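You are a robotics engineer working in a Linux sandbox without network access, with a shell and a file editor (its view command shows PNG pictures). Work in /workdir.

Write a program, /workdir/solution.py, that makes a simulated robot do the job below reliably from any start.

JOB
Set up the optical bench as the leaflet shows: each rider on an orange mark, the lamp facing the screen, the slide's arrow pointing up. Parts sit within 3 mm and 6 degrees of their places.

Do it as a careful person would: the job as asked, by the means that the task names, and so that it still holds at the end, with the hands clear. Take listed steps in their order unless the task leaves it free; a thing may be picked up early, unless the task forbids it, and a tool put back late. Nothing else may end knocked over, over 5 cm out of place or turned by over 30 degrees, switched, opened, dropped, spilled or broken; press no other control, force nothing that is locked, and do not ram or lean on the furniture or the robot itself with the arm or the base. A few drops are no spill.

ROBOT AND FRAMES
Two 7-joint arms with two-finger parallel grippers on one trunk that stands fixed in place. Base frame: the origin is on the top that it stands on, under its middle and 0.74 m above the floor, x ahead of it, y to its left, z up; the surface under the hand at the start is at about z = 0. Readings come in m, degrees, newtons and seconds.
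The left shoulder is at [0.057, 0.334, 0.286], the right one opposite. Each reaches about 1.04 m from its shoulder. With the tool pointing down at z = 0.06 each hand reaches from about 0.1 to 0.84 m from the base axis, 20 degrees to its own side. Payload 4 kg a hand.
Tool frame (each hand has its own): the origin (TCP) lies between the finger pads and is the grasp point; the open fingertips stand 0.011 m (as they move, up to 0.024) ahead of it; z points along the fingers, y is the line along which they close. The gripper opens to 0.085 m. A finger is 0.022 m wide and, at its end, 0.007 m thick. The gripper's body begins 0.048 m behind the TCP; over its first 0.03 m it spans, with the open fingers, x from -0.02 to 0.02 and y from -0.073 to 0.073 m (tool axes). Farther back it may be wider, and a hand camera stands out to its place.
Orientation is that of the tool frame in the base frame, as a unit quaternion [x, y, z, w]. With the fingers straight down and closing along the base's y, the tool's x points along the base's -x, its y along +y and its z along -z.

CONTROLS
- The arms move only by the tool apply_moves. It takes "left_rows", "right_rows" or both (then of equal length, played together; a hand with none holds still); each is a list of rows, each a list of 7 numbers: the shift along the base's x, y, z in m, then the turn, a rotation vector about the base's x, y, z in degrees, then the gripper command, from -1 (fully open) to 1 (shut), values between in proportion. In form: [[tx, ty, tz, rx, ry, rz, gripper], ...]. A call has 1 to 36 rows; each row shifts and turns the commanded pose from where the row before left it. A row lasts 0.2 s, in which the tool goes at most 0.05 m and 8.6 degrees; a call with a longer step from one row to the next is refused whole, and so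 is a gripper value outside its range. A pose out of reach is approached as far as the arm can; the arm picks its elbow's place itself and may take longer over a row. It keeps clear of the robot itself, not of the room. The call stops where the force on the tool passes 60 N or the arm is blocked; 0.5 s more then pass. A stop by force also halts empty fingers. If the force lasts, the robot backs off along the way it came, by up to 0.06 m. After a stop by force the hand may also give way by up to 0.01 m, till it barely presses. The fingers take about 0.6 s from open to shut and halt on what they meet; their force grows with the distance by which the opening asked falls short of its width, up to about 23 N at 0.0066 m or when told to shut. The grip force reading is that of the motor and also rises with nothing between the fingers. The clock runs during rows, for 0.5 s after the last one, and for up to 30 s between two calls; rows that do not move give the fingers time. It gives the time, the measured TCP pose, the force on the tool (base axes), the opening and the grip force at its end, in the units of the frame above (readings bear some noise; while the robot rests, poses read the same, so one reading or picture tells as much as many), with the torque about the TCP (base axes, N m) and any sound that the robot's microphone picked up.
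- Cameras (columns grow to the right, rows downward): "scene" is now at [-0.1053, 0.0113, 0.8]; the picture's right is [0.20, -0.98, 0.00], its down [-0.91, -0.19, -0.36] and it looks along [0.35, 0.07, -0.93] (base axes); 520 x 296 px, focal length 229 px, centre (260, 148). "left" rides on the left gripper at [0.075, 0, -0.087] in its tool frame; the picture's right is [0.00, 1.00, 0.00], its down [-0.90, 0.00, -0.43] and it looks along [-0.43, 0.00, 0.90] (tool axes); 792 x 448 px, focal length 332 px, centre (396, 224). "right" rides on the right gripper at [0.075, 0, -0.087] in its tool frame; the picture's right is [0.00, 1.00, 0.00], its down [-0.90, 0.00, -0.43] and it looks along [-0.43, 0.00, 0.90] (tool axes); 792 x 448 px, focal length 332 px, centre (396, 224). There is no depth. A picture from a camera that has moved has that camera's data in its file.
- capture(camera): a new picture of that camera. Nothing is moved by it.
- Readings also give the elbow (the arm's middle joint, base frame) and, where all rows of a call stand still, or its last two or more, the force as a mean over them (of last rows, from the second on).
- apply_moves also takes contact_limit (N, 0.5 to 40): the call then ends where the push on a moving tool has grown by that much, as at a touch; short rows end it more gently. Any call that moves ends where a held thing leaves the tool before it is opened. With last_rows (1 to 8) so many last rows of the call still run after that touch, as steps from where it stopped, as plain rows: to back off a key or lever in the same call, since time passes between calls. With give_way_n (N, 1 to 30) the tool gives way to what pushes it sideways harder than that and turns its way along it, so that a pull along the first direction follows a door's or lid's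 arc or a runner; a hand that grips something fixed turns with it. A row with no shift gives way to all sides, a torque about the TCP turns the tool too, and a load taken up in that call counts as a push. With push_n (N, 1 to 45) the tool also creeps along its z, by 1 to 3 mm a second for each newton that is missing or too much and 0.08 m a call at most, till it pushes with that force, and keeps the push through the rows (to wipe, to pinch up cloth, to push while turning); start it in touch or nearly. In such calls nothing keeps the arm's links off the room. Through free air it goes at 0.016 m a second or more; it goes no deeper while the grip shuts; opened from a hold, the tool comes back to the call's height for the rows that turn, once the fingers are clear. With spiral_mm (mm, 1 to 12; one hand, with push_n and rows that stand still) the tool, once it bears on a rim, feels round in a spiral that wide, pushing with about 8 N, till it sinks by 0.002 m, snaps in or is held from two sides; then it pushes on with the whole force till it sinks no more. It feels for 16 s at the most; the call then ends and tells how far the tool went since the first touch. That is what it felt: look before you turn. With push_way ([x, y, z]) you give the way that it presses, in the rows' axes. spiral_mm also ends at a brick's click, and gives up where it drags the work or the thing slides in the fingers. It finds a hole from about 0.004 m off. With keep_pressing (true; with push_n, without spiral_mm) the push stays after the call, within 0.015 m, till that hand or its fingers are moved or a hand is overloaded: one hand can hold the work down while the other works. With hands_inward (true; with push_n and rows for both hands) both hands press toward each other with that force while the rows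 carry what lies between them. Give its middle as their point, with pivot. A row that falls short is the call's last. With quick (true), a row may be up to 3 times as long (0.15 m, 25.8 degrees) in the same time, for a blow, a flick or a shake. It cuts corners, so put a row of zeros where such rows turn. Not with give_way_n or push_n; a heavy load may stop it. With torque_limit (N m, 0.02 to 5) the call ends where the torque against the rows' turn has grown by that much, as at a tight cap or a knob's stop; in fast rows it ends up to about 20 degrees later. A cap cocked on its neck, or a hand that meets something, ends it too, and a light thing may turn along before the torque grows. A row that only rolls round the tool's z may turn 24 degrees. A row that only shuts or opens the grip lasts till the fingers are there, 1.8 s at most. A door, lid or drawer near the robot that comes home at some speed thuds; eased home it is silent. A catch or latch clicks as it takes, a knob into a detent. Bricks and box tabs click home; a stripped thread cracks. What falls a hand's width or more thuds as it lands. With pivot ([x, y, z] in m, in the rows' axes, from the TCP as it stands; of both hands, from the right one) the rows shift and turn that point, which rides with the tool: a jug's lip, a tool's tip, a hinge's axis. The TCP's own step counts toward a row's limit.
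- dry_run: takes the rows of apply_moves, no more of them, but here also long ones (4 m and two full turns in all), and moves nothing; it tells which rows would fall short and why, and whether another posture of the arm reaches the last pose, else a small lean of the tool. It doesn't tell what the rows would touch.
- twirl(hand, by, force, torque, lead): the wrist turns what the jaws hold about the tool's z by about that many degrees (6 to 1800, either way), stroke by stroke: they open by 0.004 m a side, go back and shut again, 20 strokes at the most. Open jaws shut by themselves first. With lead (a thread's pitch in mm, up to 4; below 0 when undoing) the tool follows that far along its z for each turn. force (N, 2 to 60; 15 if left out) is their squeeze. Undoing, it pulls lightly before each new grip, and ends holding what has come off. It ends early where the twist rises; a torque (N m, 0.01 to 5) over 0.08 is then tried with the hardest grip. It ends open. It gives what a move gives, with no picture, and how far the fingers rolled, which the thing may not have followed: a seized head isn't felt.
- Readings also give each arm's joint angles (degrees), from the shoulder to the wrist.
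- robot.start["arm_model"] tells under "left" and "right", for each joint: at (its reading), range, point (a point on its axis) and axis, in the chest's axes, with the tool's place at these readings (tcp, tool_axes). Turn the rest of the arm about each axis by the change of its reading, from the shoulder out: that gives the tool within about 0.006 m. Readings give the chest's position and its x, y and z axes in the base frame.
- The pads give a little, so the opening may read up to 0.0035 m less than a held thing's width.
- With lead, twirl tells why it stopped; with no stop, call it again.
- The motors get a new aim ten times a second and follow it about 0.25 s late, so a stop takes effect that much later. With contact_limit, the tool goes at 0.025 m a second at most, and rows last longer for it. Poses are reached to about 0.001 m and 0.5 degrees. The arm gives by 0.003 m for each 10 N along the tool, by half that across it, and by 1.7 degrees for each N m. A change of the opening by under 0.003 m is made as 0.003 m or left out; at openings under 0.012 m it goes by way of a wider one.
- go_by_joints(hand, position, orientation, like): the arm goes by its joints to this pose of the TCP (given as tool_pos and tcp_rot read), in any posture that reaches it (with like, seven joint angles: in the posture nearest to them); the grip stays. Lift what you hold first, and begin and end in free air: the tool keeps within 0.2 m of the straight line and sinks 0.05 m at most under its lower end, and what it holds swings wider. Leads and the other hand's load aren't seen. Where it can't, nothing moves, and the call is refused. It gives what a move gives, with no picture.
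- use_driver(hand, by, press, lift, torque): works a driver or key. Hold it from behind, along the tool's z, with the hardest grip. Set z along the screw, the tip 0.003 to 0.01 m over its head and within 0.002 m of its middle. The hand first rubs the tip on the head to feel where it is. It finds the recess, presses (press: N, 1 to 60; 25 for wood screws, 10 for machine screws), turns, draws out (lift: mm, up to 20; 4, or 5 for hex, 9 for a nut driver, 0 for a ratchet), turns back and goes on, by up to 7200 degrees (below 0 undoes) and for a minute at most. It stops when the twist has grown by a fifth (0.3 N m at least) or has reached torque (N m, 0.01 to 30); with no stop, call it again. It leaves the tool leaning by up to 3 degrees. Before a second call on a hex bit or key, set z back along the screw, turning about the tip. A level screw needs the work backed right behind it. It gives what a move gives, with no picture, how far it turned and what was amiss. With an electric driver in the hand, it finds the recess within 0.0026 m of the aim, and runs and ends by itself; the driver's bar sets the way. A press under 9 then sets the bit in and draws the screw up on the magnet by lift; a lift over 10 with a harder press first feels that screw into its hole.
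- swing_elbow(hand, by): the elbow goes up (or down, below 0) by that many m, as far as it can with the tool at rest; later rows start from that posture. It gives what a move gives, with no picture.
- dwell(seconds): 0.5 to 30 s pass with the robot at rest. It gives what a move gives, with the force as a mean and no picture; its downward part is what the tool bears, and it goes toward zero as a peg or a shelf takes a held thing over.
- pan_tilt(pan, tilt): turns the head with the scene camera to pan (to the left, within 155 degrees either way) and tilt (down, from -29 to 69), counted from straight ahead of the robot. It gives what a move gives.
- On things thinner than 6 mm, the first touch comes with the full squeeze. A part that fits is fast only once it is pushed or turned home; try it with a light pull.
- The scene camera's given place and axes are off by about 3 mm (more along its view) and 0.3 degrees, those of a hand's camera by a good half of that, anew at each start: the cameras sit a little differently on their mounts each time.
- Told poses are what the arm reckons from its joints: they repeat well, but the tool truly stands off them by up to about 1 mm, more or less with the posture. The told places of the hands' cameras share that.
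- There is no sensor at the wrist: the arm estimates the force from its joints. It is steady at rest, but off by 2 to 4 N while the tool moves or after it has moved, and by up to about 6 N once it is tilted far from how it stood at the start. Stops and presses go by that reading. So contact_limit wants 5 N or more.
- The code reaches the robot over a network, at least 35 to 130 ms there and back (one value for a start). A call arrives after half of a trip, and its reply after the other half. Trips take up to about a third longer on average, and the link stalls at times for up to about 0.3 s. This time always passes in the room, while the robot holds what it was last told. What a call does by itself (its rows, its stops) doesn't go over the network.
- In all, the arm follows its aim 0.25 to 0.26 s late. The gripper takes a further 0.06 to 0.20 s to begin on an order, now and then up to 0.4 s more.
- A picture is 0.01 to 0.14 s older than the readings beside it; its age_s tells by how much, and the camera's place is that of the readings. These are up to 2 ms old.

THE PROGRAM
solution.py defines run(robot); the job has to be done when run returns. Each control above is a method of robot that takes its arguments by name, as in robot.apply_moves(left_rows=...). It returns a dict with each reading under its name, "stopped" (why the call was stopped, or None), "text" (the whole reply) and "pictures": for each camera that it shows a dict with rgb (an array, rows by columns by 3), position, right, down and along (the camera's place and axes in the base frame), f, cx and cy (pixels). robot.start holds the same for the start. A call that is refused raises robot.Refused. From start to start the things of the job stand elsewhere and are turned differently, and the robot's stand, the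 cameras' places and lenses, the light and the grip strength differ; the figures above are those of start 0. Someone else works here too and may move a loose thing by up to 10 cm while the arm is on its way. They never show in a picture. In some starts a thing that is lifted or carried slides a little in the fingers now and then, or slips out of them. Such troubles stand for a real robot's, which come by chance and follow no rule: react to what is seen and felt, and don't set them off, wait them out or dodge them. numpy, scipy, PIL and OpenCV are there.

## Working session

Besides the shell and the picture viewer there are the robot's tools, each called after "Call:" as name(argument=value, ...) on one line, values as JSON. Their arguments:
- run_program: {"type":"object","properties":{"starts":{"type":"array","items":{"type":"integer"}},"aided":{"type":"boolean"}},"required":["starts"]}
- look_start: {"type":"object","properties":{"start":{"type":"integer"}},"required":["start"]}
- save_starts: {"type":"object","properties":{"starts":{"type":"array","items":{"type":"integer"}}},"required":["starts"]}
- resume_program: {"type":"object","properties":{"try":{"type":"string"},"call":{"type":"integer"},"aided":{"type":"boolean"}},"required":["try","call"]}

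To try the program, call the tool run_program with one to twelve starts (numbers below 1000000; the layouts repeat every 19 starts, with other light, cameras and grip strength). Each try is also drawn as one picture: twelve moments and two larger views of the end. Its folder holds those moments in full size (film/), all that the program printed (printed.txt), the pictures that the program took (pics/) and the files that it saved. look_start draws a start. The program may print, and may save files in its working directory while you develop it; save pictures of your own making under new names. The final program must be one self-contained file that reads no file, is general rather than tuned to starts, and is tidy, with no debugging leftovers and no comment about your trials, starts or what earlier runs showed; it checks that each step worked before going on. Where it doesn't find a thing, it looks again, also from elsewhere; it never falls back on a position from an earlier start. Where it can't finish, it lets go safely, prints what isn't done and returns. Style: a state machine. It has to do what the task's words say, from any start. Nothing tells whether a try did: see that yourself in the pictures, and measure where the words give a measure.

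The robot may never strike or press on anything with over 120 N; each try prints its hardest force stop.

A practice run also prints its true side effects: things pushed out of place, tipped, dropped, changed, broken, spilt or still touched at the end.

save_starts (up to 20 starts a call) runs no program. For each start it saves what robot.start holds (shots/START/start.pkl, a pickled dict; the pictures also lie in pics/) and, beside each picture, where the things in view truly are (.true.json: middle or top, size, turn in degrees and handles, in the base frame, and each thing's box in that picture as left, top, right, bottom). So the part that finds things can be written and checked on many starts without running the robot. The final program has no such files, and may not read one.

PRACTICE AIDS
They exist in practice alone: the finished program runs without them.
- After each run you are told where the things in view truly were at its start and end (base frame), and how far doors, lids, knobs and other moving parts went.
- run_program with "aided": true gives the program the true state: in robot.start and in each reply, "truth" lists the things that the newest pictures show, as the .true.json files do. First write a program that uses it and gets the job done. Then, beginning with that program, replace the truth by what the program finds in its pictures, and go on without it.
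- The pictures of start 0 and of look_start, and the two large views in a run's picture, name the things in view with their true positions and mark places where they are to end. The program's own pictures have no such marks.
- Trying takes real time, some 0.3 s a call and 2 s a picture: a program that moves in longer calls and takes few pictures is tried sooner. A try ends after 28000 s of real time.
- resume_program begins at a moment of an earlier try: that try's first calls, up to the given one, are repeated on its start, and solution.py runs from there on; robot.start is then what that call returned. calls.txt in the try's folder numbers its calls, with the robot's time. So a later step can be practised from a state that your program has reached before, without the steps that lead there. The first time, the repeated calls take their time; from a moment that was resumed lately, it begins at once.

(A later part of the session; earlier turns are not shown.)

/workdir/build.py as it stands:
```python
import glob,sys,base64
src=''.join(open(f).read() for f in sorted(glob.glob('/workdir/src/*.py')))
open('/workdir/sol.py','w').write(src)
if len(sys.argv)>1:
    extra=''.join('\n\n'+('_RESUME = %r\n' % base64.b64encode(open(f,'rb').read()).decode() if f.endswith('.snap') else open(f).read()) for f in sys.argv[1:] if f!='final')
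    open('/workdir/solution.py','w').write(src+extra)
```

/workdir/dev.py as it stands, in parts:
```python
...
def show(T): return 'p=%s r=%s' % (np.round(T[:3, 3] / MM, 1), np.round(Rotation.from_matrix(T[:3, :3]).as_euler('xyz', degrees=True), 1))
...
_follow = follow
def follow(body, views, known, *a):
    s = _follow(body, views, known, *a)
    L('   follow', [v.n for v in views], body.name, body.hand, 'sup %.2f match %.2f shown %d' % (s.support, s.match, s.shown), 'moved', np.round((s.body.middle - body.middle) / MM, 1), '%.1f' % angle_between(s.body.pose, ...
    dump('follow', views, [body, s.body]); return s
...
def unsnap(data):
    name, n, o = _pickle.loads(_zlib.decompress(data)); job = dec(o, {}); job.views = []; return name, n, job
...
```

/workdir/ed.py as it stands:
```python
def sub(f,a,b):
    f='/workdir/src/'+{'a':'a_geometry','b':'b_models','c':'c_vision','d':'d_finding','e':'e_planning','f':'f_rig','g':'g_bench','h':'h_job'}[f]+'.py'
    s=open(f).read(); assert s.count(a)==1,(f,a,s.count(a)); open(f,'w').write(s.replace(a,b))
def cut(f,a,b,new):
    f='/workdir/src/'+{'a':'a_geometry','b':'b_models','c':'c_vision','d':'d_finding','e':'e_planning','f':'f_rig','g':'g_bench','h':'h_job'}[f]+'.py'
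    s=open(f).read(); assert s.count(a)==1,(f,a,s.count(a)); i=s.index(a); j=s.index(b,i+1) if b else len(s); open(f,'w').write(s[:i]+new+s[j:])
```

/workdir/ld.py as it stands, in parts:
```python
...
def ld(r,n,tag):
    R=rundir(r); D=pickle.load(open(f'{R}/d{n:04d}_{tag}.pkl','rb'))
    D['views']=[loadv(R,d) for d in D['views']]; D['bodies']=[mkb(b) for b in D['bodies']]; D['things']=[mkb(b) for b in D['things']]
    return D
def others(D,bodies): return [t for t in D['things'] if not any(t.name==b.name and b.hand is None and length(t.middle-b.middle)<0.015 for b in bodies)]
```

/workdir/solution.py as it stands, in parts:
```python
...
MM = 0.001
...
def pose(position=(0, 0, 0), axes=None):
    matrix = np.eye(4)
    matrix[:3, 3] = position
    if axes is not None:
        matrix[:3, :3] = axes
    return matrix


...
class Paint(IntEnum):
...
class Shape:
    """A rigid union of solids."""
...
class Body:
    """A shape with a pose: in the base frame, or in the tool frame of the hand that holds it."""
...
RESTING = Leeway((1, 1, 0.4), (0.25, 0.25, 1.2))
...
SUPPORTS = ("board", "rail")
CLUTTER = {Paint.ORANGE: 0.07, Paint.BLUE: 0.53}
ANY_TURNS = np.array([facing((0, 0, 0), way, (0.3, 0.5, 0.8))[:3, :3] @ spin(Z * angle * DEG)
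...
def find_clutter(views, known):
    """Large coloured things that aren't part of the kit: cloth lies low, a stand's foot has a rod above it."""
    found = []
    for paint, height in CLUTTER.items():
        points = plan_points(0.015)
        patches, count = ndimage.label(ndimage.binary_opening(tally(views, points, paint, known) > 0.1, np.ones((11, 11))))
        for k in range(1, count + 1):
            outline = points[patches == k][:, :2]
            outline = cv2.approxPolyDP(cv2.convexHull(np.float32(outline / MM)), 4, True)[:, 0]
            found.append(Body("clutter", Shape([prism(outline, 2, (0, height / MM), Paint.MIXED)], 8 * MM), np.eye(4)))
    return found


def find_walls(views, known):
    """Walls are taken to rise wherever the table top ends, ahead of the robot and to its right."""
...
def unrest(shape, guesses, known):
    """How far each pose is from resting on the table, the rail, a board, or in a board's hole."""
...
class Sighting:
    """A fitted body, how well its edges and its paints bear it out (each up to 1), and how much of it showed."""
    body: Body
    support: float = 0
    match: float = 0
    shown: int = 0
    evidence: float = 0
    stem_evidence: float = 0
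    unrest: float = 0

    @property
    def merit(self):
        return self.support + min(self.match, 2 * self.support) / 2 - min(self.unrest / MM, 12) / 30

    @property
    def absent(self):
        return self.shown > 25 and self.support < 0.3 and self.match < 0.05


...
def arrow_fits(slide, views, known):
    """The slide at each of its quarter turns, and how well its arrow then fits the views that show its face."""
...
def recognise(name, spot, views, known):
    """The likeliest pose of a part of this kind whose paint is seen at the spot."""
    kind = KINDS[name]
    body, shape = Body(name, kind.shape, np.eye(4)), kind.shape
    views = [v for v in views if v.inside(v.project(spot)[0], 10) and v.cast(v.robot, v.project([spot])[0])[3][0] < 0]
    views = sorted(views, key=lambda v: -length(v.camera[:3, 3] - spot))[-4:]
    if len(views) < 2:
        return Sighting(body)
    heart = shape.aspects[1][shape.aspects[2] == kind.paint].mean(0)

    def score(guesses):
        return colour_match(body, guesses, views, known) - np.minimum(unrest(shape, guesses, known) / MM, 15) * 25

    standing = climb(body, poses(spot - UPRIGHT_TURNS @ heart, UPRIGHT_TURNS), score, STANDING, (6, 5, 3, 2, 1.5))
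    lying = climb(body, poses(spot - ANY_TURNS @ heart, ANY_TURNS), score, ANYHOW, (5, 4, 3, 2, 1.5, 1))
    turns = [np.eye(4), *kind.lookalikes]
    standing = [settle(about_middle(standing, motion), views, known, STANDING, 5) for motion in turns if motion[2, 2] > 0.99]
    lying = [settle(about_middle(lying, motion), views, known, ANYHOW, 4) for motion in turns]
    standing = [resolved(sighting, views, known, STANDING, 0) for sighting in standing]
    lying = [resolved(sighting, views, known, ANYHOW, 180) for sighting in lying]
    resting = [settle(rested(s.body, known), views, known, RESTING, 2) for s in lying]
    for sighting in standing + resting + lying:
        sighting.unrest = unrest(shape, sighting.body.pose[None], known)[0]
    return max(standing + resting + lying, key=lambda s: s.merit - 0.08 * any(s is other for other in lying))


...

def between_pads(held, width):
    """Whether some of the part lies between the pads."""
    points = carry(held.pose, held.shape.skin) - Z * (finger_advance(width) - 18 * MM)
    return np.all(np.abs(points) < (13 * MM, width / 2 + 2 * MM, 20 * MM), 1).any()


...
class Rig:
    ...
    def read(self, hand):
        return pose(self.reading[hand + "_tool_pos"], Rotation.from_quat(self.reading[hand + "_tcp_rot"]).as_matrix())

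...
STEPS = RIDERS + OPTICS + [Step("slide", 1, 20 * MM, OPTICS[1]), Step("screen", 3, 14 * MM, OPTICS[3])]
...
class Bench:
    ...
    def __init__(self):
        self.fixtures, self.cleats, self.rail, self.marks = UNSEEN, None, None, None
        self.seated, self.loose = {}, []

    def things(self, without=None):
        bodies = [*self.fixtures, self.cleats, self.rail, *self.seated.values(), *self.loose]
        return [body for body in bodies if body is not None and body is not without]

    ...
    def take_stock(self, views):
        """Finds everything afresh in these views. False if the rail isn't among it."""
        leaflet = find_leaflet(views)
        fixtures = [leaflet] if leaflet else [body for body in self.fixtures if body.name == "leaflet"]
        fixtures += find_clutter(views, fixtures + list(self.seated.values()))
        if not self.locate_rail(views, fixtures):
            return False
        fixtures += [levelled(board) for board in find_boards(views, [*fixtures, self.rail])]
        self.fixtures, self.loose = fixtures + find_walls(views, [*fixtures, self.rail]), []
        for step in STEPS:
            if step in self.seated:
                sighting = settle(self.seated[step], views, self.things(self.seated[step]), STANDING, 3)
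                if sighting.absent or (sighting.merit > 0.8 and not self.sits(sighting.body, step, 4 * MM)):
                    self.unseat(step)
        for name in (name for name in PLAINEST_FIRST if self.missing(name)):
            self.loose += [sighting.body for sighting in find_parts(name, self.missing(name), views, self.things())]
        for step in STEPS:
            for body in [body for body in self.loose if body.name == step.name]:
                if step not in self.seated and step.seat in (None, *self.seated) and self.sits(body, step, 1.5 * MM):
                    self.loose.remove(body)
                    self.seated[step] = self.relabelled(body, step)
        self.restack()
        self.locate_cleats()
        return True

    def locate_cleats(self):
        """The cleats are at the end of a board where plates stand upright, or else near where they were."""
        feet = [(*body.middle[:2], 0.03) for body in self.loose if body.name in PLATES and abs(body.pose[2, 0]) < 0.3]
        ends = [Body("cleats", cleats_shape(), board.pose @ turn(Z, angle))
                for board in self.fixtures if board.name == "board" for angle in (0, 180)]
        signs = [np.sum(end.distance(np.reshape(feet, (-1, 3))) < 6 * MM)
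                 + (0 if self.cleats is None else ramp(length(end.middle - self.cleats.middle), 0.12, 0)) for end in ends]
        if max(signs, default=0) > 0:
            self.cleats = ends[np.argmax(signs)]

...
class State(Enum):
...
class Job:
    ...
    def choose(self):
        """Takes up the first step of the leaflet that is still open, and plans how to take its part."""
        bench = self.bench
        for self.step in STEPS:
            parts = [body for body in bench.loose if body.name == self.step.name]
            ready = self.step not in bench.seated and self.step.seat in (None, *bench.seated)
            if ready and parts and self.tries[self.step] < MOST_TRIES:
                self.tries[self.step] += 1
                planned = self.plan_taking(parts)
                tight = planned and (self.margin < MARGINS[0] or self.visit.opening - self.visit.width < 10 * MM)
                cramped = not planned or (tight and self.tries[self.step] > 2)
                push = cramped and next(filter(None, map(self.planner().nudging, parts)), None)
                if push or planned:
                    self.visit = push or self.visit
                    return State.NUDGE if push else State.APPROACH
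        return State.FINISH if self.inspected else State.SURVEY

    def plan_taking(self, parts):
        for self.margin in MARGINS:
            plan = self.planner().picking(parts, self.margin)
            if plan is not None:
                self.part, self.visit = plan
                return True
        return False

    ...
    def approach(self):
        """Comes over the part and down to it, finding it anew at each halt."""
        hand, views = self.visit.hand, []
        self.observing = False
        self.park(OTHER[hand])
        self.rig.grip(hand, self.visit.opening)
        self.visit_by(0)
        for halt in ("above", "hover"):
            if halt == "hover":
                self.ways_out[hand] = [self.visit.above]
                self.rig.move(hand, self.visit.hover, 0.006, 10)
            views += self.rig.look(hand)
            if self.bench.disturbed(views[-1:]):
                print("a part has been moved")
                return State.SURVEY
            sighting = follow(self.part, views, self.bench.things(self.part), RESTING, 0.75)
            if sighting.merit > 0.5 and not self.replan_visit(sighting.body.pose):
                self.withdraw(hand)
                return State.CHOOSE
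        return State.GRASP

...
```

```bash
cd /workdir; python - <<'E'
from ed import *
sub('d','''CLUTTER = {Paint.ORANGE: 0.07, Paint.BLUE: 0.53}''','''CLUTTER = [("cloth", Paint.ORANGE, 0.07), ("stand", Paint.BLUE, 0.53)]''')
sub('d','''    for paint, height in CLUTTER.items():''','''    for name, paint, height in CLUTTER:''')
sub('d','''Body("clutter", Shape(''','''Body(name, Shape(''')
sub('d','''    unrest: float = 0

    @property
    def merit(self):
        return self.support + min(self.match, 2 * self.support) / 2 - min(self.unrest / MM, 12) / 30
''','''    bonus: float = 0

    @property
    def merit(self):
        return self.support + min(self.match, 2 * self.support) / 2 + self.bonus
''')
sub('d','''        sighting.unrest = unrest(shape, sighting.body.pose[None], known)[0]
''','''        sighting.bonus = -min(unrest(shape, sighting.body.pose[None], known)[0] / MM, 12) / 30
        if name == "slide":
            sighting.bonus += 0.15 if arrow_fits(sighting.body, views, known)[1].any() else -0.15
''')
sub('d','''def between_pads(''','''def at_rest(body, known):
    return unrest(body.shape, body.pose[None], known)[0] < MM


def between_pads(''')
sub('h','''            sighting = follow(self.part, views, self.bench.things(self.part), RESTING, 0.75)
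''','''            known = self.bench.things(self.part)
            sighting = follow(self.part, views, known, RESTING, 0.75, possible=partial(at_rest, known=known))
''')
sub('h','''        return State.FINISH if self.inspected else State.SURVEY
''','''        if not self.inspected or (len(bench.seated) < len(STEPS) and bench.waive_cloth()):
            return State.SURVEY
        return State.FINISH
''')
sub('g','''        self.seated, self.loose = {}, []

''','''        self.seated, self.loose, self.minds_cloth = {}, [], True

''')
sub('g','''        self.fixtures, self.loose = fixtures + find_walls(views, [*fixtures, self.rail]), []
''','''        fixtures += find_walls(views, [*fixtures, self.rail])
        self.fixtures, self.loose = [body for body in fixtures if self.minds_cloth or body.name != "cloth"], []
''')
sub('g','''    def locate_cleats(self):''','''    def waive_cloth(self):
        """From the next stock on, parts are sought in the folds of cloth too, and the fingers may brush it.

        False if that changes nothing.
        """
        minded, self.minds_cloth = self.minds_cloth, False
        return minded and any(body.name == "cloth" for body in self.fixtures)

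    def locate_cleats(self):''')
E
grep -n '"clutter"\|\.unrest' src/*.py dev.py t13.py; python build.py dev.py; cat > t45.py <<'E'
import solution as S, sys, time, numpy as np, glob, pickle
import ld
S._LOG=sys.stdout; S.dump=lambda *a,**k:None
R='/workdir/runs/021_start4'
for n in (388,448):
  for minds in (True,False):
    name,_,job=S.unsnap(open(R+'/s%04d_choose.snap'%(n+1),'rb').read()); job.bench.minds_cloth=minds; S._JOB[0]=job
    views=ld.ld(R,n,'stock')['views']
    t=time.time(); job.bench.take_stock(views); print(time.time()-t)
    job.step=S.STEPS[8]; parts=[b for b in job.bench.loose if b.name=='slide']
    if parts and not minds:
        t=time.time(); print(job.plan_taking(parts), time.time()-t); v=job.visit; print(v.hand,v.width,v.opening,job.margin,S.show(v.tool),v.cost)
E
python t45.py | cut -c1-200
```

```text
   19    stock True seated [0, 1, 2, 3, 4, 5, 6, 7, 9] missing ['slide'] marks [-170.   -95.1   19.8  170. ] ['leaflet', 'cloth', 'stand', 'board', 'board', 'wall', 'wall']
18.427634477615356
   36    stock True seated [0, 1, 2, 3, 4, 5, 6, 7, 9] missing [] marks [-170.   -95.1   19.8  170. ] ['leaflet', 'stand', 'board', 'board', 'wall', 'wall']
   36      loose slide p=[383.6 572.   25.4] r=[ 90.    0.1 -36.9]
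17.19019389152527
True 54.76762413978577
left 0.003 0.023 0.003 p=[376.4 562.4  25.5] r=[-179.9   -0.    53.1] 0.45330636212456005
  109    stock True seated [0, 1, 2, 3, 4, 5, 6, 7, 9] missing ['slide'] marks [-170.   -95.1   19.8  170. ] ['leaflet', 'cloth', 'stand', 'board', 'board', 'wall', 'wall']
17.99654984474182
  119    stock True seated [0, 1, 2, 3, 4, 5, 6, 7, 9] missing [] marks [-170.   -95.1   19.8  170. ] ['leaflet', 'stand', 'board', 'board', 'wall', 'wall']
  119      loose slide p=[364.2 528.4  19.2] r=[ 69.6  28.4 168.5]
9.730062484741211
True 1.3882055282592773
left 0.003 0.023 0.003 p=[362.3 573.2  39.3] r=[-144.9  -34.1 -123. ] 0.4050625892014845
```

```bash
cd /workdir; python build.py dev.py; python -c "import solution"
```

```text
(no output)
```

Call:
run_program(starts=[19,20,21,22,23,24,25,26,27,28], aided=true)

```text
start 19: the program ran to its end; ended at 144 s after 20 calls; force stops 0; side effects: none; picture: runs/022_start19/film.png
truly, at the start (base frame, m): optical rail middle [0.365, 0.002, 0.021], turned -79.0 degrees; rider middle [0.199, 0.41, 0.047], turned -92.0 degrees; rider middle [0.195, 0.32, 0.047], turned -92.0 degrees; rider middle [0.283, 0.407, 0.047], turned -92.0 degrees; rider middle [0.28, 0.317, 0.047], turned -92.0 degrees; ray lamp middle [0.397, -0.383, 0.049], turned -92.0 degrees; slide frame middle [0.267, -0.377, 0.043], turned -92.0 degrees; mounted lens middle [0.175, -0.382, 0.021], turned -161.0 degrees; screen clip middle [0.27, -0.287, 0.032], turned -92.0 degrees; arrow slide middle [0.374, 0.417, 0.047], turned -92.0 degrees; white screen middle [0.37, 0.314, 0.057], turned -92.0 degrees; optics leaflet middle [0.567, 0.032, 0.133], turned -91.0 degrees; rider board middle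 [0.282, 0.362, 0.017], turned -92.0 degrees; optics board middle [0.328, -0.334, 0.011], turned -92.0 degrees
truly, at the end (base frame, m): optical rail middle [0.365, 0.002, 0.021], turned -79.0 degrees; rider middle [0.199, 0.41, 0.047], turned -92.0 degrees; rider middle [0.195, 0.32, 0.047], turned -92.0 degrees; rider middle [0.283, 0.407, 0.047], turned -92.0 degrees; rider middle [0.28, 0.317, 0.047], turned -92.0 degrees; mounted lens middle [0.175, -0.382, 0.021], turned -161.0 degrees; arrow slide middle [0.374, 0.417, 0.047], turned -92.0 degrees; white screen middle [0.37, 0.314, 0.057], turned -92.0 degrees; rider board middle [0.282, 0.362, 0.017], turned -92.0 degrees; orange t-shirt middle [0.288, 0.607, 0.026], its own corners (two of the hem, then the upper outer ends) [[0.233, 0.584, 0.006], [0.259, 0.631, 0.002], [0.297, 0.573, 0.001], [0.287, 0.753, 0.007]], the middle of its top edge [0.328, 0.645, 0.002], 20% lying open; optics leaflet middle [0.567, 0.032, 0.133], turned -91.0 degrees
Traceback (most recent call last):
  File "solution.py", line 2663, in run
    try: job.run()
         ~~~~~~~^^
  File "solution.py", line 2084, in run
    state = getattr(self, state.name.lower())()
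  File "solution.py", line 2643, in g
    try: r = f(self)
             ~^^^^^^
  File "solution.py", line 2252, in approach
    sighting = follow(self.part, views, known, RESTING, 0.75, possible=partial(at_rest, known=known))
TypeError: follow() got an unexpected keyword argument 'possible'

start 20: the program ran to its end; ended at 133 s after 19 calls; force stops 0; side effects: none; picture: runs/022_start20/film.png
truly, at the start (base frame, m): optical rail middle [0.266, 0.083, 0.021], turned -138.0 degrees; rider middle [0.225, 0.42, 0.047], turned -92.0 degrees; rider middle [0.222, 0.33, 0.047], turned -92.0 degrees; rider middle [0.31, 0.418, 0.047], turned -92.0 degrees; rider middle [0.307, 0.328, 0.047], turned -92.0 degrees; ray lamp middle [0.25, -0.029, 0.014], turned 146.0 degrees; slide frame middle [0.487, -0.393, 0.039], turned -79.0 degrees; mounted lens middle [0.297, -0.413, 0.015], turned -89.0 degrees; screen clip middle [0.308, -0.24, 0.032], turned -90.0 degrees; arrow slide middle [0.4, 0.428, 0.047], turned -92.0 degrees; white screen middle [0.397, 0.325, 0.057], turned -92.0 degrees; rider board middle [0.308, 0.373, 0.017], turned -92.0 degrees; optics leaflet middle [0.618, -0.005, 0.133], turned -91.0 degrees; orange t-shirt middle [0.338, 0.657, 0.026], its own corners (two of the hem, then the upper outer ends) [[0.283, 0.634, 0.006], [0.309, 0.681, 0.002], [0.347, 0.623, 0.001], [0.337, 0.803, 0.007]], the middle of its top edge [0.378, 0.695, 0.002], 20% lying open; optics board middle [0.368, -0.285, 0.011], turned -90.0 degrees
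truly, at the end (base frame, m): optical rail middle [0.266, 0.083, 0.021], turned -138.0 degrees; rider middle [0.225, 0.42, 0.047], turned -92.0 degrees; rider middle [0.222, 0.33, 0.047], turned -92.0 degrees; rider middle [0.31, 0.418, 0.047], turned -92.0 degrees; rider middle [0.307, 0.328, 0.047], turned -92.0 degrees; ray lamp middle [0.25, -0.029, 0.014], turned 146.0 degrees; slide frame middle [0.487, -0.393, 0.039], turned -79.0 degrees; mounted lens middle [0.297, -0.413, 0.015], turned -89.0 degrees; screen clip middle [0.308, -0.24, 0.032], turned -90.0 degrees; arrow slide middle [0.4, 0.428, 0.047], turned -92.0 degrees; white screen middle [0.397, 0.325, 0.057], turned -92.0 degrees; rider board middle [0.308, 0.373, 0.017], turned -92.0 degrees; orange t-shirt middle [0.338, 0.657, 0.026], its own corners (two of the hem, then the upper outer ends) [[0.283, 0.634, 0.006], [0.309, 0.681, 0.002], [0.347, 0.623, 0.001], [0.337, 0.803, 0.007]], the middle of its top edge [0.378, 0.695, 0.002], 20% lying open
Traceback (most recent call last):
  File "solution.py", line 2663, in run
    try: job.run()
         ~~~~~~~^^
  File "solution.py", line 2084, in run
    state = getattr(self, state.name.lower())()
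  File "solution.py", line 2643, in g
    try: r = f(self)
             ~^^^^^^
  File "solution.py", line 2252, in approach
    sighting = follow(self.part, views, known, RESTING, 0.75, possible=partial(at_rest, known=known))
TypeError: follow() got an unexpected keyword argument 'possible'

start 21: the program ran to its end; ended at 144 s after 21 calls; force stops 0; side effects: none; picture: runs/022_start21/film.png
truly, at the start (base frame, m): optical rail middle [0.238, 0.004, 0.021], turned -92.0 degrees; rider middle [0.222, 0.389, 0.047], turned -91.0 degrees; rider middle [0.22, 0.299, 0.047], turned -91.0 degrees; rider middle [0.307, 0.387, 0.047], turned -91.0 degrees; rider middle [0.305, 0.297, 0.047], turned -91.0 degrees; slide frame middle [0.202, -0.38, 0.043], turned -93.0 degrees; mounted lens middle [0.336, -0.296, 0.053], turned -93.0 degrees; screen clip middle [0.206, -0.29, 0.032], turned -93.0 degrees; arrow slide middle [0.397, 0.399, 0.047], turned -91.0 degrees; white screen middle [0.395, 0.296, 0.057], turned -91.0 degrees; rider board middle [0.306, 0.342, 0.017], turned -91.0 degrees; optics leaflet middle [0.512, 0.007, 0.133], turned -87.0 degrees; optics board middle [0.264, -0.338, 0.011], turned -93.0 degrees
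truly, at the end (base frame, m): optical rail middle [0.238, 0.004, 0.021], turned -92.0 degrees; rider middle [0.222, 0.389, 0.047], turned -91.0 degrees; rider middle [0.22, 0.299, 0.047], turned -91.0 degrees; rider middle [0.307, 0.387, 0.047], turned -91.0 degrees; rider middle [0.305, 0.297, 0.047], turned -91.0 degrees; slide frame middle [0.202, -0.38, 0.043], turned -93.0 degrees; screen clip middle [0.206, -0.29, 0.032], turned -93.0 degrees; arrow slide middle [0.397, 0.399, 0.047], turned -91.0 degrees; white screen middle [0.395, 0.296, 0.057], turned -91.0 degrees; rider board middle [0.306, 0.342, 0.017], turned -91.0 degrees; optics leaflet middle [0.512, 0.007, 0.133], turned -87.0 degrees; orange t-shirt middle [0.238, 0.607, 0.026], its own corners (two of the hem, then the upper outer ends) [[0.183, 0.584, 0.006], [0.209, 0.631, 0.002], [0.247, 0.573, 0.001], [0.237, 0.753, 0.007]], the middle of its top edge [0.278, 0.645, 0.002], 20% lying open
Traceback (most recent call last):
  File "solution.py", line 2663, in run
    try: job.run()
         ~~~~~~~^^
  File "solution.py", line 2084, in run
    state = getattr(self, state.name.lower())()
  File "solution.py", line 2643, in g
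    try: r = f(self)
             ~^^^^^^
  File "solution.py", line 2252, in approach
    sighting = follow(self.part, views, known, RESTING, 0.75, possible=partial(at_rest, known=known))
TypeError: follow() got an unexpected keyword argument 'possible'

start 22: the program ran to its end; ended at 134 s after 21 calls; force stops 0; side effects: none; picture: runs/022_start22/film.png
truly, at the start (base frame, m): optical rail middle [0.378, 0.05, 0.021], turned -84.0 degrees; rider middle [0.232, 0.43, 0.047], turned -81.0 degrees; rider middle [0.246, 0.341, 0.047], turned -81.0 degrees; rider middle [0.316, 0.443, 0.047], turned -81.0 degrees; rider middle [0.33, 0.354, 0.047], turned -81.0 degrees; ray lamp middle [0.279, -0.373, 0.035], turned 180.0 degrees; slide frame middle [0.354, -0.393, 0.039], turned 143.0 degrees; mounted lens middle [0.554, -0.221, 0.008], turned 83.0 degrees; screen clip middle [0.308, -0.24, 0.032], turned -90.0 degrees; arrow slide middle [0.403, 0.469, 0.047], turned -81.0 degrees; white screen middle [0.419, 0.367, 0.057], turned -81.0 degrees; optics leaflet middle [0.591, 0.153, 0.133], turned -91.0 degrees; rider board middle [0.323, 0.398, 0.017], turned -81.0 degrees; optics board middle [0.368, -0.285, 0.011], turned -90.0 degrees; orange t-shirt middle [0.338, 0.657, 0.026], its own corners (two of the hem, then the upper outer ends) [[0.283, 0.634, 0.006], [0.308, 0.681, 0.002], [0.347, 0.623, 0.001], [0.336, 0.803, 0.007]], the middle of its top edge [0.377, 0.695, 0.002], 20% lying open
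truly, at the end (base frame, m): optical rail middle [0.378, 0.05, 0.021], turned -84.0 degrees; rider middle [0.232, 0.43, 0.047], turned -81.0 degrees; rider middle [0.246, 0.341, 0.047], turned -81.0 degrees; rider middle [0.316, 0.443, 0.047], turned -81.0 degrees; rider middle [0.33, 0.354, 0.047], turned -81.0 degrees; screen clip middle [0.308, -0.24, 0.032], turned -90.0 degrees; arrow slide middle [0.403, 0.469, 0.047], turned -81.0 degrees; white screen middle [0.419, 0.367, 0.057], turned -81.0 degrees; rider board middle [0.323, 0.398, 0.017], turned -81.0 degrees; orange t-shirt middle [0.338, 0.657, 0.026], its own corners (two of the hem, then the upper outer ends) [[0.283, 0.634, 0.006], [0.308, 0.681, 0.002], [0.347, 0.623, 0.001], [0.336, 0.803, 0.007]], the middle of its top edge [0.377, 0.695, 0.002], 20% lying open; optics leaflet middle [0.591, 0.153, 0.133], turned -91.0 degrees
Traceback (most recent call last):
  File "solution.py", line 2663, in run
    try: job.run()
         ~~~~~~~^^
  File "solution.py", line 2084, in run
    state = getattr(self, state.name.lower())()
  File "solution.py", line 2643, in g
    try: r = f(self)
             ~^^^^^^
  File "solution.py", line 2252, in approach
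    sighting = follow(self.part, views, known, RESTING, 0.75, possible=partial(at_rest, known=known))
TypeError: follow() got an unexpected keyword argument 'possible'

start 23: the program ran to its end; ended at 135 s after 20 calls; force stops 0; side effects: none; picture: runs/022_start23/film.png
truly, at the start (base frame, m): optical rail middle [0.298, 0.054, 0.021], turned -127.0 degrees; rider middle [0.206, 0.411, 0.047], turned -81.0 degrees; rider middle [0.221, 0.323, 0.047], turned -81.0 degrees; rider middle [0.29, 0.425, 0.047], turned -81.0 degrees; rider middle [0.305, 0.336, 0.047], turned -81.0 degrees; ray lamp middle [0.459, -0.334, 0.05], turned -7.0 degrees; slide frame middle [0.308, -0.33, 0.043], turned -90.0 degrees; mounted lens middle [0.438, -0.24, 0.053], turned -90.0 degrees; screen clip middle [0.308, -0.24, 0.032], turned -90.0 degrees; arrow slide middle [0.377, 0.452, 0.047], turned -81.0 degrees; white screen middle [0.393, 0.351, 0.057], turned -81.0 degrees; optics leaflet middle [0.602, 0.124, 0.133], turned -90.0 degrees; rider board middle [0.297, 0.381, 0.017], turned -81.0 degrees; optics board middle [0.368, -0.285, 0.011], turned -90.0 degrees; orange t-shirt middle [0.338, 0.657, 0.026], its own corners (two of the hem, then the upper outer ends) [[0.283, 0.634, 0.006], [0.309, 0.681, 0.002], [0.347, 0.623, 0.001], [0.337, 0.803, 0.007]], the middle of its top edge [0.378, 0.695, 0.002], 20% lying open
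truly, at the end (base frame, m): optical rail middle [0.298, 0.054, 0.021], turned -127.0 degrees; rider middle [0.206, 0.411, 0.047], turned -81.0 degrees; rider middle [0.221, 0.323, 0.047], turned -81.0 degrees; rider middle [0.29, 0.425, 0.047], turned -81.0 degrees; rider middle [0.305, 0.336, 0.047], turned -81.0 degrees; mounted lens middle [0.438, -0.24, 0.053], turned -90.0 degrees; screen clip middle [0.308, -0.24, 0.032], turned -90.0 degrees; arrow slide middle [0.377, 0.452, 0.047], turned -81.0 degrees; white screen middle [0.393, 0.351, 0.057], turned -81.0 degrees; rider board middle [0.297, 0.381, 0.017], turned -81.0 degrees; orange t-shirt middle [0.338, 0.657, 0.026], its own corners (two of the hem, then the upper outer ends) [[0.283, 0.634, 0.006], [0.309, 0.681, 0.002], [0.347, 0.623, 0.001], [0.337, 0.803, 0.007]], the middle of its top edge [0.378, 0.695, 0.002], 20% lying open; optics leaflet middle [0.602, 0.124, 0.133], turned -90.0 degrees
Traceback (most recent call last):
  File "solution.py", line 2663, in run
    try: job.run()
         ~~~~~~~^^
  File "solution.py", line 2084, in run
    state = getattr(self, state.name.lower())()
  File "solution.py", line 2643, in g
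    try: r = f(self)
             ~^^^^^^
  File "solution.py", line 2252, in approach
    sighting = follow(self.part, views, known, RESTING, 0.75, possible=partial(at_rest, known=known))
TypeError: follow() got an unexpected keyword argument 'possible'

start 24: the program ran to its end; ended at 132 s after 19 calls; force stops 0; side effects: none; picture: runs/022_start24/film.png
truly, at the start (base frame, m): optical rail middle [0.286, 0.093, 0.021], turned 43.0 degrees; rider middle [0.21, 0.445, 0.047], turned -90.0 degrees; rider middle [0.21, 0.355, 0.047], turned -90.0 degrees; rider middle [0.295, 0.446, 0.047], turned -90.0 degrees; rider middle [0.295, 0.356, 0.047], turned -90.0 degrees; ray lamp middle [0.383, -0.347, 0.049], turned -92.0 degrees; slide frame middle [0.253, -0.342, 0.043], turned -92.0 degrees; mounted lens middle [0.423, -0.223, 0.041], turned -89.0 degrees; screen clip middle [0.257, -0.252, 0.032], turned -92.0 degrees; arrow slide middle [0.384, 0.459, 0.047], turned -90.0 degrees; white screen middle [0.385, 0.356, 0.057], turned -90.0 degrees; optics leaflet middle [0.581, 0.013, 0.133], turned -90.0 degrees; rider board middle [0.295, 0.401, 0.017], turned -90.0 degrees; optics board middle [0.315, -0.299, 0.011], turned -92.0 degrees; orange t-shirt middle [0.288, 0.657, 0.026], its own corners (two of the hem, then the upper outer ends) [[0.233, 0.634, 0.006], [0.259, 0.681, 0.002], [0.297, 0.623, 0.001], [0.287, 0.803, 0.007]], the middle of its top edge [0.328, 0.695, 0.002], 20% lying open
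truly, at the end (base frame, m): optical rail middle [0.286, 0.093, 0.021], turned 43.0 degrees; rider middle [0.21, 0.445, 0.047], turned -90.0 degrees; rider middle [0.21, 0.355, 0.047], turned -90.0 degrees; rider middle [0.295, 0.446, 0.047], turned -90.0 degrees; rider middle [0.295, 0.356, 0.047], turned -90.0 degrees; ray lamp middle [0.383, -0.347, 0.049], turned -92.0 degrees; slide frame middle [0.253, -0.342, 0.043], turned -92.0 degrees; mounted lens middle [0.423, -0.223, 0.041], turned -89.0 degrees; screen clip middle [0.257, -0.252, 0.032], turned -92.0 degrees; arrow slide middle [0.384, 0.459, 0.047], turned -90.0 degrees; white screen middle [0.385, 0.356, 0.057], turned -90.0 degrees; rider board middle [0.295, 0.401, 0.017], turned -90.0 degrees; orange t-shirt middle [0.288, 0.657, 0.026], its own corners (two of the hem, then the upper outer ends) [[0.233, 0.634, 0.006], [0.259, 0.681, 0.002], [0.297, 0.623, 0.001], [0.287, 0.803, 0.007]], the middle of its top edge [0.328, 0.695, 0.002], 20% lying open; optics board middle [0.315, -0.299, 0.011], turned -92.0 degrees
Traceback (most recent call last):
  File "solution.py", line 2663, in run
    try: job.run()
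         ~~~~~~~^^
  File "solution.py", line 2084, in run
    state = getattr(self, state.name.lower())()
  File "solution.py", line 2643, in g
    try: r = f(self)
             ~^^^^^^
  File "solution.py", line 2252, in approach
    sighting = follow(self.part, views, known, RESTING, 0.75, possible=partial(at_rest, known=known))
TypeError: follow() got an unexpected keyword argument 'possible'

start 25: the program ran to its end; ended at 133 s after 21 calls; force stops 0; side effects: none; picture: runs/022_start25/film.png
truly, at the start (base frame, m): optical rail middle [0.291, 0.048, 0.021], turned 62.0 degrees; rider middle [0.19, 0.416, 0.047], turned -90.0 degrees; rider middle [0.19, 0.326, 0.047], turned -90.0 degrees; rider middle [0.275, 0.416, 0.047], turned -90.0 degrees; rider middle [0.275, 0.326, 0.047], turned -90.0 degrees; ray lamp middle [0.388, -0.332, 0.049], turned -90.0 degrees; slide frame middle [0.258, -0.33, 0.043], turned -90.0 degrees; mounted lens middle [0.393, -0.496, 0.008], turned -157.0 degrees; screen clip middle [0.258, -0.24, 0.032], turned -90.0 degrees; arrow slide middle [0.365, 0.428, 0.047], turned -90.0 degrees; white screen middle [0.365, 0.325, 0.057], turned -90.0 degrees; optics leaflet middle [0.571, 0.152, 0.133], turned -94.0 degrees; optics board middle [0.318, -0.285, 0.011], turned -90.0 degrees; rider board middle [0.275, 0.371, 0.017], turned -90.0 degrees; orange t-shirt middle [0.288, 0.657, 0.026], its own corners (two of the hem, then the upper outer ends) [[0.233, 0.634, 0.006], [0.259, 0.681, 0.002], [0.297, 0.623, 0.001], [0.287, 0.803, 0.007]], the middle of its top edge [0.328, 0.695, 0.002], 20% lying open
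truly, at the end (base frame, m): optical rail middle [0.291, 0.048, 0.021], turned 62.0 degrees; rider middle [0.19, 0.416, 0.047], turned -90.0 degrees; rider middle [0.19, 0.326, 0.047], turned -90.0 degrees; rider middle [0.275, 0.416, 0.047], turned -90.0 degrees; rider middle [0.275, 0.326, 0.047], turned -90.0 degrees; mounted lens middle [0.393, -0.496, 0.008], turned -157.0 degrees; screen clip middle [0.258, -0.24, 0.032], turned -90.0 degrees; arrow slide middle [0.365, 0.428, 0.047], turned -90.0 degrees; white screen middle [0.365, 0.325, 0.057], turned -90.0 degrees; rider board middle [0.275, 0.371, 0.017], turned -90.0 degrees; optics leaflet middle [0.571, 0.152, 0.133], turned -94.0 degrees; orange t-shirt middle [0.288, 0.657, 0.026], its own corners (two of the hem, then the upper outer ends) [[0.233, 0.634, 0.006], [0.259, 0.681, 0.002], [0.297, 0.623, 0.001], [0.287, 0.803, 0.007]], the middle of its top edge [0.328, 0.695, 0.002], 20% lying open
Traceback (most recent call last):
  File "solution.py", line 2663, in run
    try: job.run()
         ~~~~~~~^^
  File "solution.py", line 2084, in run
    state = getattr(self, state.name.lower())()
  File "solution.py", line 2643, in g
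    try: r = f(self)
             ~^^^^^^
  File "solution.py", line 2252, in approach
    sighting = follow(self.part, views, known, RESTING, 0.75, possible=partial(at_rest, known=known))
TypeError: follow() got an unexpected keyword argument 'possible'

start 26: the program ran to its end; ended at 145 s after 20 calls; force stops 0; side effects: none; picture: runs/022_start26/film.png
truly, at the start (base frame, m): optical rail middle [0.21, -0.052, 0.021], turned -65.0 degrees; rider middle [0.322, 0.328, 0.047], turned -90.0 degrees; rider middle [0.322, 0.238, 0.047], turned -90.0 degrees; rider middle [0.407, 0.329, 0.047], turned -90.0 degrees; rider middle [0.407, 0.239, 0.047], turned -90.0 degrees; ray lamp middle [0.402, -0.432, 0.049], turned -90.0 degrees; slide frame middle [0.193, -0.45, 0.039], turned -75.0 degrees; mounted lens middle [0.402, -0.341, 0.053], turned -90.0 degrees; screen clip middle [0.272, -0.342, 0.032], turned -90.0 degrees; arrow slide middle [0.496, 0.342, 0.047], turned -90.0 degrees; white screen middle [0.497, 0.239, 0.057], turned -90.0 degrees; optics leaflet middle [0.576, -0.07, 0.133], turned -90.0 degrees; optics board middle [0.332, -0.386, 0.011], turned -90.0 degrees; rider board middle [0.407, 0.284, 0.017], turned -90.0 degrees
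truly, at the end (base frame, m): optical rail middle [0.21, -0.052, 0.021], turned -65.0 degrees; rider middle [0.322, 0.328, 0.047], turned -90.0 degrees; rider middle [0.322, 0.238, 0.047], turned -90.0 degrees; rider middle [0.407, 0.329, 0.047], turned -90.0 degrees; rider middle [0.407, 0.239, 0.047], turned -90.0 degrees; slide frame middle [0.193, -0.45, 0.039], turned -75.0 degrees; screen clip middle [0.272, -0.342, 0.032], turned -90.0 degrees; arrow slide middle [0.496, 0.342, 0.047], turned -90.0 degrees; white screen middle [0.497, 0.239, 0.057], turned -90.0 degrees; rider board middle [0.407, 0.284, 0.017], turned -90.0 degrees; optics leaflet middle [0.576, -0.07, 0.133], turned -90.0 degrees; orange t-shirt middle [0.288, 0.557, 0.026], its own corners (two of the hem, then the upper outer ends) [[0.233, 0.534, 0.006], [0.258, 0.581, 0.002], [0.297, 0.523, 0.001], [0.286, 0.703, 0.007]], the middle of its top edge [0.327, 0.595, 0.002], 20% lying open
Traceback (most recent call last):
  File "solution.py", line 2663, in run
    try: job.run()
         ~~~~~~~^^
  File "solution.py", line 2084, in run
    state = getattr(self, state.name.lower())()
  File "solution.py", line 2643, in g
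    try: r = f(self)
             ~^^^^^^
  File "solution.py", line 2252, in approach
    sighting = follow(self.part, views, known, RESTING, 0.75, possible=partial(at_rest, known=known))
TypeError: follow() got an unexpected keyword argument 'possible'

start 27: the program ran to its end; ended at 134 s after 21 calls; force stops 0; side effects: none; picture: runs/022_start27/film.png
truly, at the start (base frame, m): optical rail middle [0.284, 0.043, 0.021], turned 126.0 degrees; rider middle [0.213, 0.421, 0.047], turned -81.0 degrees; rider middle [0.228, 0.333, 0.047], turned -81.0 degrees; rider middle [0.297, 0.435, 0.047], turned -81.0 degrees; rider middle [0.312, 0.347, 0.047], turned -81.0 degrees; ray lamp middle [0.381, -0.36, 0.05], turned -82.0 degrees; slide frame middle [0.327, -0.318, 0.043], turned -83.0 degrees; mounted lens middle [0.485, -0.344, 0.03], turned -84.0 degrees; screen clip middle [0.327, -0.228, 0.032], turned -90.0 degrees; arrow slide middle [0.383, 0.463, 0.047], turned -81.0 degrees; white screen middle [0.4, 0.362, 0.057], turned -81.0 degrees; optics leaflet middle [0.619, 0.119, 0.133], turned -93.0 degrees; optics board middle [0.387, -0.273, 0.011], turned -90.0 degrees; rider board middle [0.304, 0.391, 0.017], turned -81.0 degrees; orange t-shirt middle [0.338, 0.657, 0.026], its own corners (two of the hem, then the upper outer ends) [[0.283, 0.634, 0.006], [0.309, 0.681, 0.002], [0.347, 0.623, 0.001], [0.337, 0.803, 0.007]], the middle of its top edge [0.378, 0.695, 0.002], 20% lying open
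truly, at the end (base frame, m): optical rail middle [0.284, 0.043, 0.021], turned 126.0 degrees; rider middle [0.213, 0.421, 0.047], turned -81.0 degrees; rider middle [0.228, 0.333, 0.047], turned -81.0 degrees; rider middle [0.297, 0.435, 0.047], turned -81.0 degrees; rider middle [0.312, 0.347, 0.047], turned -81.0 degrees; screen clip middle [0.327, -0.228, 0.032], turned -90.0 degrees; arrow slide middle [0.383, 0.463, 0.047], turned -81.0 degrees; white screen middle [0.4, 0.362, 0.057], turned -81.0 degrees; rider board middle [0.304, 0.391, 0.017], turned -81.0 degrees; orange t-shirt middle [0.338, 0.657, 0.026], its own corners (two of the hem, then the upper outer ends) [[0.283, 0.634, 0.006], [0.309, 0.681, 0.002], [0.347, 0.623, 0.001], [0.337, 0.803, 0.007]], the middle of its top edge [0.378, 0.695, 0.002], 20% lying open; optics leaflet middle [0.619, 0.119, 0.133], turned -93.0 degrees
Traceback (most recent call last):
  File "solution.py", line 2663, in run
    try: job.run()
         ~~~~~~~^^
  File "solution.py", line 2084, in run
    state = getattr(self, state.name.lower())()
  File "solution.py", line 2643, in g
    try: r = f(self)
             ~^^^^^^
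  File "solution.py", line 2252, in approach
    sighting = follow(self.part, views, known, RESTING, 0.75, possible=partial(at_rest, known=known))
TypeError: follow() got an unexpected keyword argument 'possible'

start 28: the program ran to its end; ended at 139 s after 19 calls; force stops 0; side effects: none; picture: runs/022_start28/film.png
truly, at the start (base frame, m): optical rail middle [0.215, 0.045, 0.021], turned 105.0 degrees; rider middle [0.254, 0.439, 0.047], turned -94.0 degrees; rider middle [0.248, 0.35, 0.047], turned -94.0 degrees; rider middle [0.338, 0.434, 0.047], turned -94.0 degrees; rider middle [0.333, 0.344, 0.047], turned -94.0 degrees; ray lamp middle [0.443, -0.367, 0.035], turned 54.0 degrees; slide frame middle [0.258, -0.33, 0.043], turned -90.0 degrees; mounted lens middle [0.388, -0.24, 0.053], turned -90.0 degrees; screen clip middle [0.258, -0.24, 0.032], turned -90.0 degrees; arrow slide middle [0.429, 0.442, 0.047], turned -94.0 degrees; white screen middle [0.423, 0.339, 0.057], turned -94.0 degrees; rider board middle [0.336, 0.389, 0.017], turned -94.0 degrees; optics leaflet middle [0.581, 0.051, 0.133], turned -90.0 degrees; orange t-shirt middle [0.288, 0.657, 0.026], its own corners (two of the hem, then the upper outer ends) [[0.233, 0.634, 0.006], [0.259, 0.681, 0.002], [0.297, 0.623, 0.001], [0.287, 0.803, 0.007]], the middle of its top edge [0.328, 0.695, 0.002], 20% lying open; optics board middle [0.318, -0.285, 0.011], turned -90.0 degrees
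truly, at the end (base frame, m): optical rail middle [0.215, 0.045, 0.021], turned 105.0 degrees; rider middle [0.254, 0.439, 0.047], turned -94.0 degrees; rider middle [0.248, 0.35, 0.047], turned -94.0 degrees; rider middle [0.338, 0.434, 0.047], turned -94.0 degrees; rider middle [0.333, 0.344, 0.047], turned -94.0 degrees; ray lamp middle [0.443, -0.367, 0.035], turned 54.0 degrees; slide frame middle [0.258, -0.33, 0.043], turned -90.0 degrees; mounted lens middle [0.388, -0.24, 0.053], turned -90.0 degrees; screen clip middle [0.258, -0.24, 0.032], turned -90.0 degrees; arrow slide middle [0.429, 0.442, 0.047], turned -94.0 degrees; white screen middle [0.423, 0.339, 0.057], turned -94.0 degrees; rider board middle [0.336, 0.389, 0.017], turned -94.0 degrees; orange t-shirt middle [0.288, 0.657, 0.026], its own corners (two of the hem, then the upper outer ends) [[0.233, 0.634, 0.006], [0.259, 0.681, 0.002], [0.297, 0.623, 0.001], [0.287, 0.803, 0.007]], the middle of its top edge [0.328, 0.695, 0.002], 20% lying open
Traceback (most recent call last):
  File "solution.py", line 2663, in run
    try: job.run()
         ~~~~~~~^^
  File "solution.py", line 2084, in run
    state = getattr(self, state.name.lower())()
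  File "solution.py", line 2643, in g
    try: r = f(self)
             ~^^^^^^
  File "solution.py", line 2252, in approach
    sighting = follow(self.part, views, known, RESTING, 0.75, possible=partial(at_rest, known=known))
TypeError: follow() got an unexpected keyword argument 'possible'
```

```bash
cd /workdir; sed -i 's/^def follow(body, views, known, \*a):/def follow(body, views, known, *a, **k):/; s/s = _follow(body, views, known, \*a)$/s = _follow(body, views, known, *a, **k)/' dev.py; grep -n "_follow(\|^def follow" dev.py; python build.py dev.py; cat > t46.py <<'E'
import solution as S, sys, numpy as np
import ld
from functools import partial
S._LOG=sys.stdout; S.dump=lambda *a,**k:None
for n in (112,114):
    D=ld.ld('021_start0',n,'follow'); b=ld.ld('021_start0',112,'follow')['bodies'][0]; S._TRUTH[:]=D['truth']
    known=ld.others(D,[D['bodies'][0]])
    S.follow(b,D['views'],known,S.RESTING,0.75,possible=partial(S.at_rest,known=known))
E
python t46.py | cut -c1-170; cat > unused.py <<'E'
import ast,sys,re
src=open('/workdir/sol.py').read(); t=ast.parse(src)
defs=set()
for n in ast.walk(t):
    if isinstance(n,(ast.FunctionDef,ast.ClassDef)): defs.add(n.name)
    elif isinstance(n,(ast.Import,ast.ImportFrom)): defs|={a.asname or a.name for a in n.names}
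for n in t.body:
    if isinstance(n,ast.Assign):
        for x in ast.walk(n.targets[0]):
            if isinstance(x,ast.Name): defs.add(x.id)
used={n.id for n in ast.walk(t) if isinstance(n,ast.Name) and isinstance(n.ctx,ast.Load)}|{n.attr for n in ast.walk(t) if isinstance(n,ast.Attribute) and isinstance(n.ctx,ast.Load)}
print('unused defs',sorted(defs-used))
print('attrs never read',sorted({n.attr for n in ast.walk(t) if isinstance(n,ast.Attribute) and isinstance(n.ctx,ast.Store)}-used))
for f in ast.walk(t):
    if isinstance(f,ast.FunctionDef):
        st={n.id for n in ast.walk(f) if isinstance(n,ast.Name) and isinstance(n.ctx,ast.Store)}|{a.arg for a in f.args.args}
        ld={n.id for n in ast.walk(f) if isinstance(n,ast.Name) and isinstance(n.ctx,ast.Load)}
        if st-ld-{'_','self'}: print(f.name,'unused locals',st-ld-{'_','self'})
import builtins
stored={n.id for n in ast.walk(t) if isinstance(n,ast.Name) and isinstance(n.ctx,ast.Store)}|{n.arg for n in ast.walk(t) if isinstance(n,ast.arg)}|{n.name for n in ast.walk(t) if isinstance(n,ast.ExceptHandler)}
print('undefined',{n.id for n in ast.walk(t) if isinstance(n,ast.Name)}-stored-defs-set(dir(builtins)))
print('longest line',max(map(len,src.splitlines())),'lines',src.count('\n'))
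E
python unused.py
```

```text
46:def follow(body, views, known, *a, **k):
47:    s = _follow(body, views, known, *a, **k)
    1    follow [112] rider None sup 0.55 match 0.35 shown 113 moved [-0.8 -1.2  0.3] 0.3 [rider err [-0.5 -1.2 -1.6] yaw 0.1 tilt 0.2/0]
    2    follow [112, 114] rider None sup 0.63 match 0.39 shown 229 moved [-0.4 -1.2  0.2] 0.3 [rider err [-0.  -1.2 -1.7] yaw -0.0 tilt 0.1/0]
unused defs ['__str__', 'align', 'approach', 'check', 'choose', 'finish', 'nudge', 'recover', 'release', 'survey', 'trim']
attrs never read []
undefined set()
longest line 133 lines 2537
```

Call:
run_program(starts=[22,27], aided=true)

```text
start 22: the program ran to its end; ended at 878 s after 358 calls; force stops 0; side effects: none; picture: runs/023_start22/film.png
truly, at the start (base frame, m): optical rail middle [0.378, 0.05, 0.021], turned -84.0 degrees; rider middle [0.232, 0.43, 0.047], turned -81.0 degrees; rider middle [0.246, 0.341, 0.047], turned -81.0 degrees; rider middle [0.316, 0.443, 0.047], turned -81.0 degrees; rider middle [0.33, 0.354, 0.047], turned -81.0 degrees; ray lamp middle [0.279, -0.373, 0.035], turned 180.0 degrees; slide frame middle [0.354, -0.393, 0.039], turned 143.0 degrees; mounted lens middle [0.554, -0.221, 0.008], turned 83.0 degrees; screen clip middle [0.308, -0.24, 0.032], turned -90.0 degrees; arrow slide middle [0.403, 0.469, 0.047], turned -81.0 degrees; white screen middle [0.419, 0.367, 0.057], turned -81.0 degrees; optics leaflet middle [0.591, 0.153, 0.133], turned -91.0 degrees; rider board middle [0.323, 0.398, 0.017], turned -81.0 degrees; optics board middle [0.368, -0.285, 0.011], turned -90.0 degrees; orange t-shirt middle [0.338, 0.657, 0.026], its own corners (two of the hem, then the upper outer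 ends) [[0.283, 0.634, 0.006], [0.308, 0.681, 0.002], [0.347, 0.623, 0.001], [0.336, 0.803, 0.007]], the middle of its top edge [0.377, 0.695, 0.002], 20% lying open
truly, at the end (base frame, m): optical rail middle [0.378, 0.05, 0.021], turned -84.0 degrees; rider middle [0.395, -0.119, 0.051], turned -84.0 degrees; rider middle [0.36, 0.218, 0.051], turned -84.0 degrees; rider middle [0.379, 0.03, 0.051], turned -84.0 degrees; rider middle [0.368, 0.144, 0.051], turned -84.0 degrees; ray lamp middle [0.36, 0.216, 0.097], turned -84.0 degrees; slide frame middle [0.368, 0.144, 0.091], turned -84.0 degrees; mounted lens middle [0.379, 0.03, 0.101], turned -84.0 degrees; screen clip middle [0.396, -0.119, 0.08], turned -84.0 degrees; arrow slide middle [0.368, 0.144, 0.121], turned -174.0 degrees; white screen middle [0.395, -0.119, 0.125], turned -174.0 degrees; rider board middle [0.323, 0.398, 0.017], turned -81.0 degrees
the bench is set up

start 27: the program ran to its end; ended at 899 s after 370 calls; force stops 0; side effects: none; picture: runs/023_start27/film.png
truly, at the start (base frame, m): optical rail middle [0.284, 0.043, 0.021], turned 126.0 degrees; rider middle [0.213, 0.421, 0.047], turned -81.0 degrees; rider middle [0.228, 0.333, 0.047], turned -81.0 degrees; rider middle [0.297, 0.435, 0.047], turned -81.0 degrees; rider middle [0.312, 0.347, 0.047], turned -81.0 degrees; ray lamp middle [0.381, -0.36, 0.05], turned -82.0 degrees; slide frame middle [0.327, -0.318, 0.043], turned -83.0 degrees; mounted lens middle [0.485, -0.344, 0.03], turned -84.0 degrees; screen clip middle [0.327, -0.228, 0.032], turned -90.0 degrees; arrow slide middle [0.383, 0.463, 0.047], turned -81.0 degrees; white screen middle [0.4, 0.362, 0.057], turned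 -81.0 degrees; optics leaflet middle [0.619, 0.119, 0.133], turned -93.0 degrees; optics board middle [0.387, -0.273, 0.011], turned -90.0 degrees; rider board middle [0.304, 0.391, 0.017], turned -81.0 degrees; orange t-shirt middle [0.338, 0.657, 0.026], its own corners (two of the hem, then the upper outer ends) [[0.283, 0.634, 0.006], [0.309, 0.681, 0.002], [0.347, 0.623, 0.001], [0.337, 0.803, 0.007]], the middle of its top edge [0.378, 0.695, 0.002], 20% lying open
truly, at the end (base frame, m): optical rail middle [0.284, 0.043, 0.021], turned 126.0 degrees; rider middle [0.183, 0.18, 0.051], turned -54.0 degrees; rider middle [0.385, -0.095, 0.051], turned -54.0 degrees; rider middle [0.273, 0.058, 0.051], turned 126.0 degrees; rider middle [0.341, -0.035, 0.051], turned -54.0 degrees; ray lamp middle [0.384, -0.093, 0.097], turned 126.0 degrees; slide frame middle [0.341, -0.035, 0.091], turned -54.0 degrees; mounted lens middle [0.273, 0.058, 0.101], turned 126.0 degrees; screen clip middle [0.184, 0.18, 0.08], turned -53.0 degrees; arrow slide middle [0.342, -0.036, 0.121], turned -144.0 degrees; white screen middle [0.183, 0.18, 0.125], turned -144.0 degrees; rider board middle [0.305, 0.391, 0.017], turned -81.0 degrees
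the bench is set up
```

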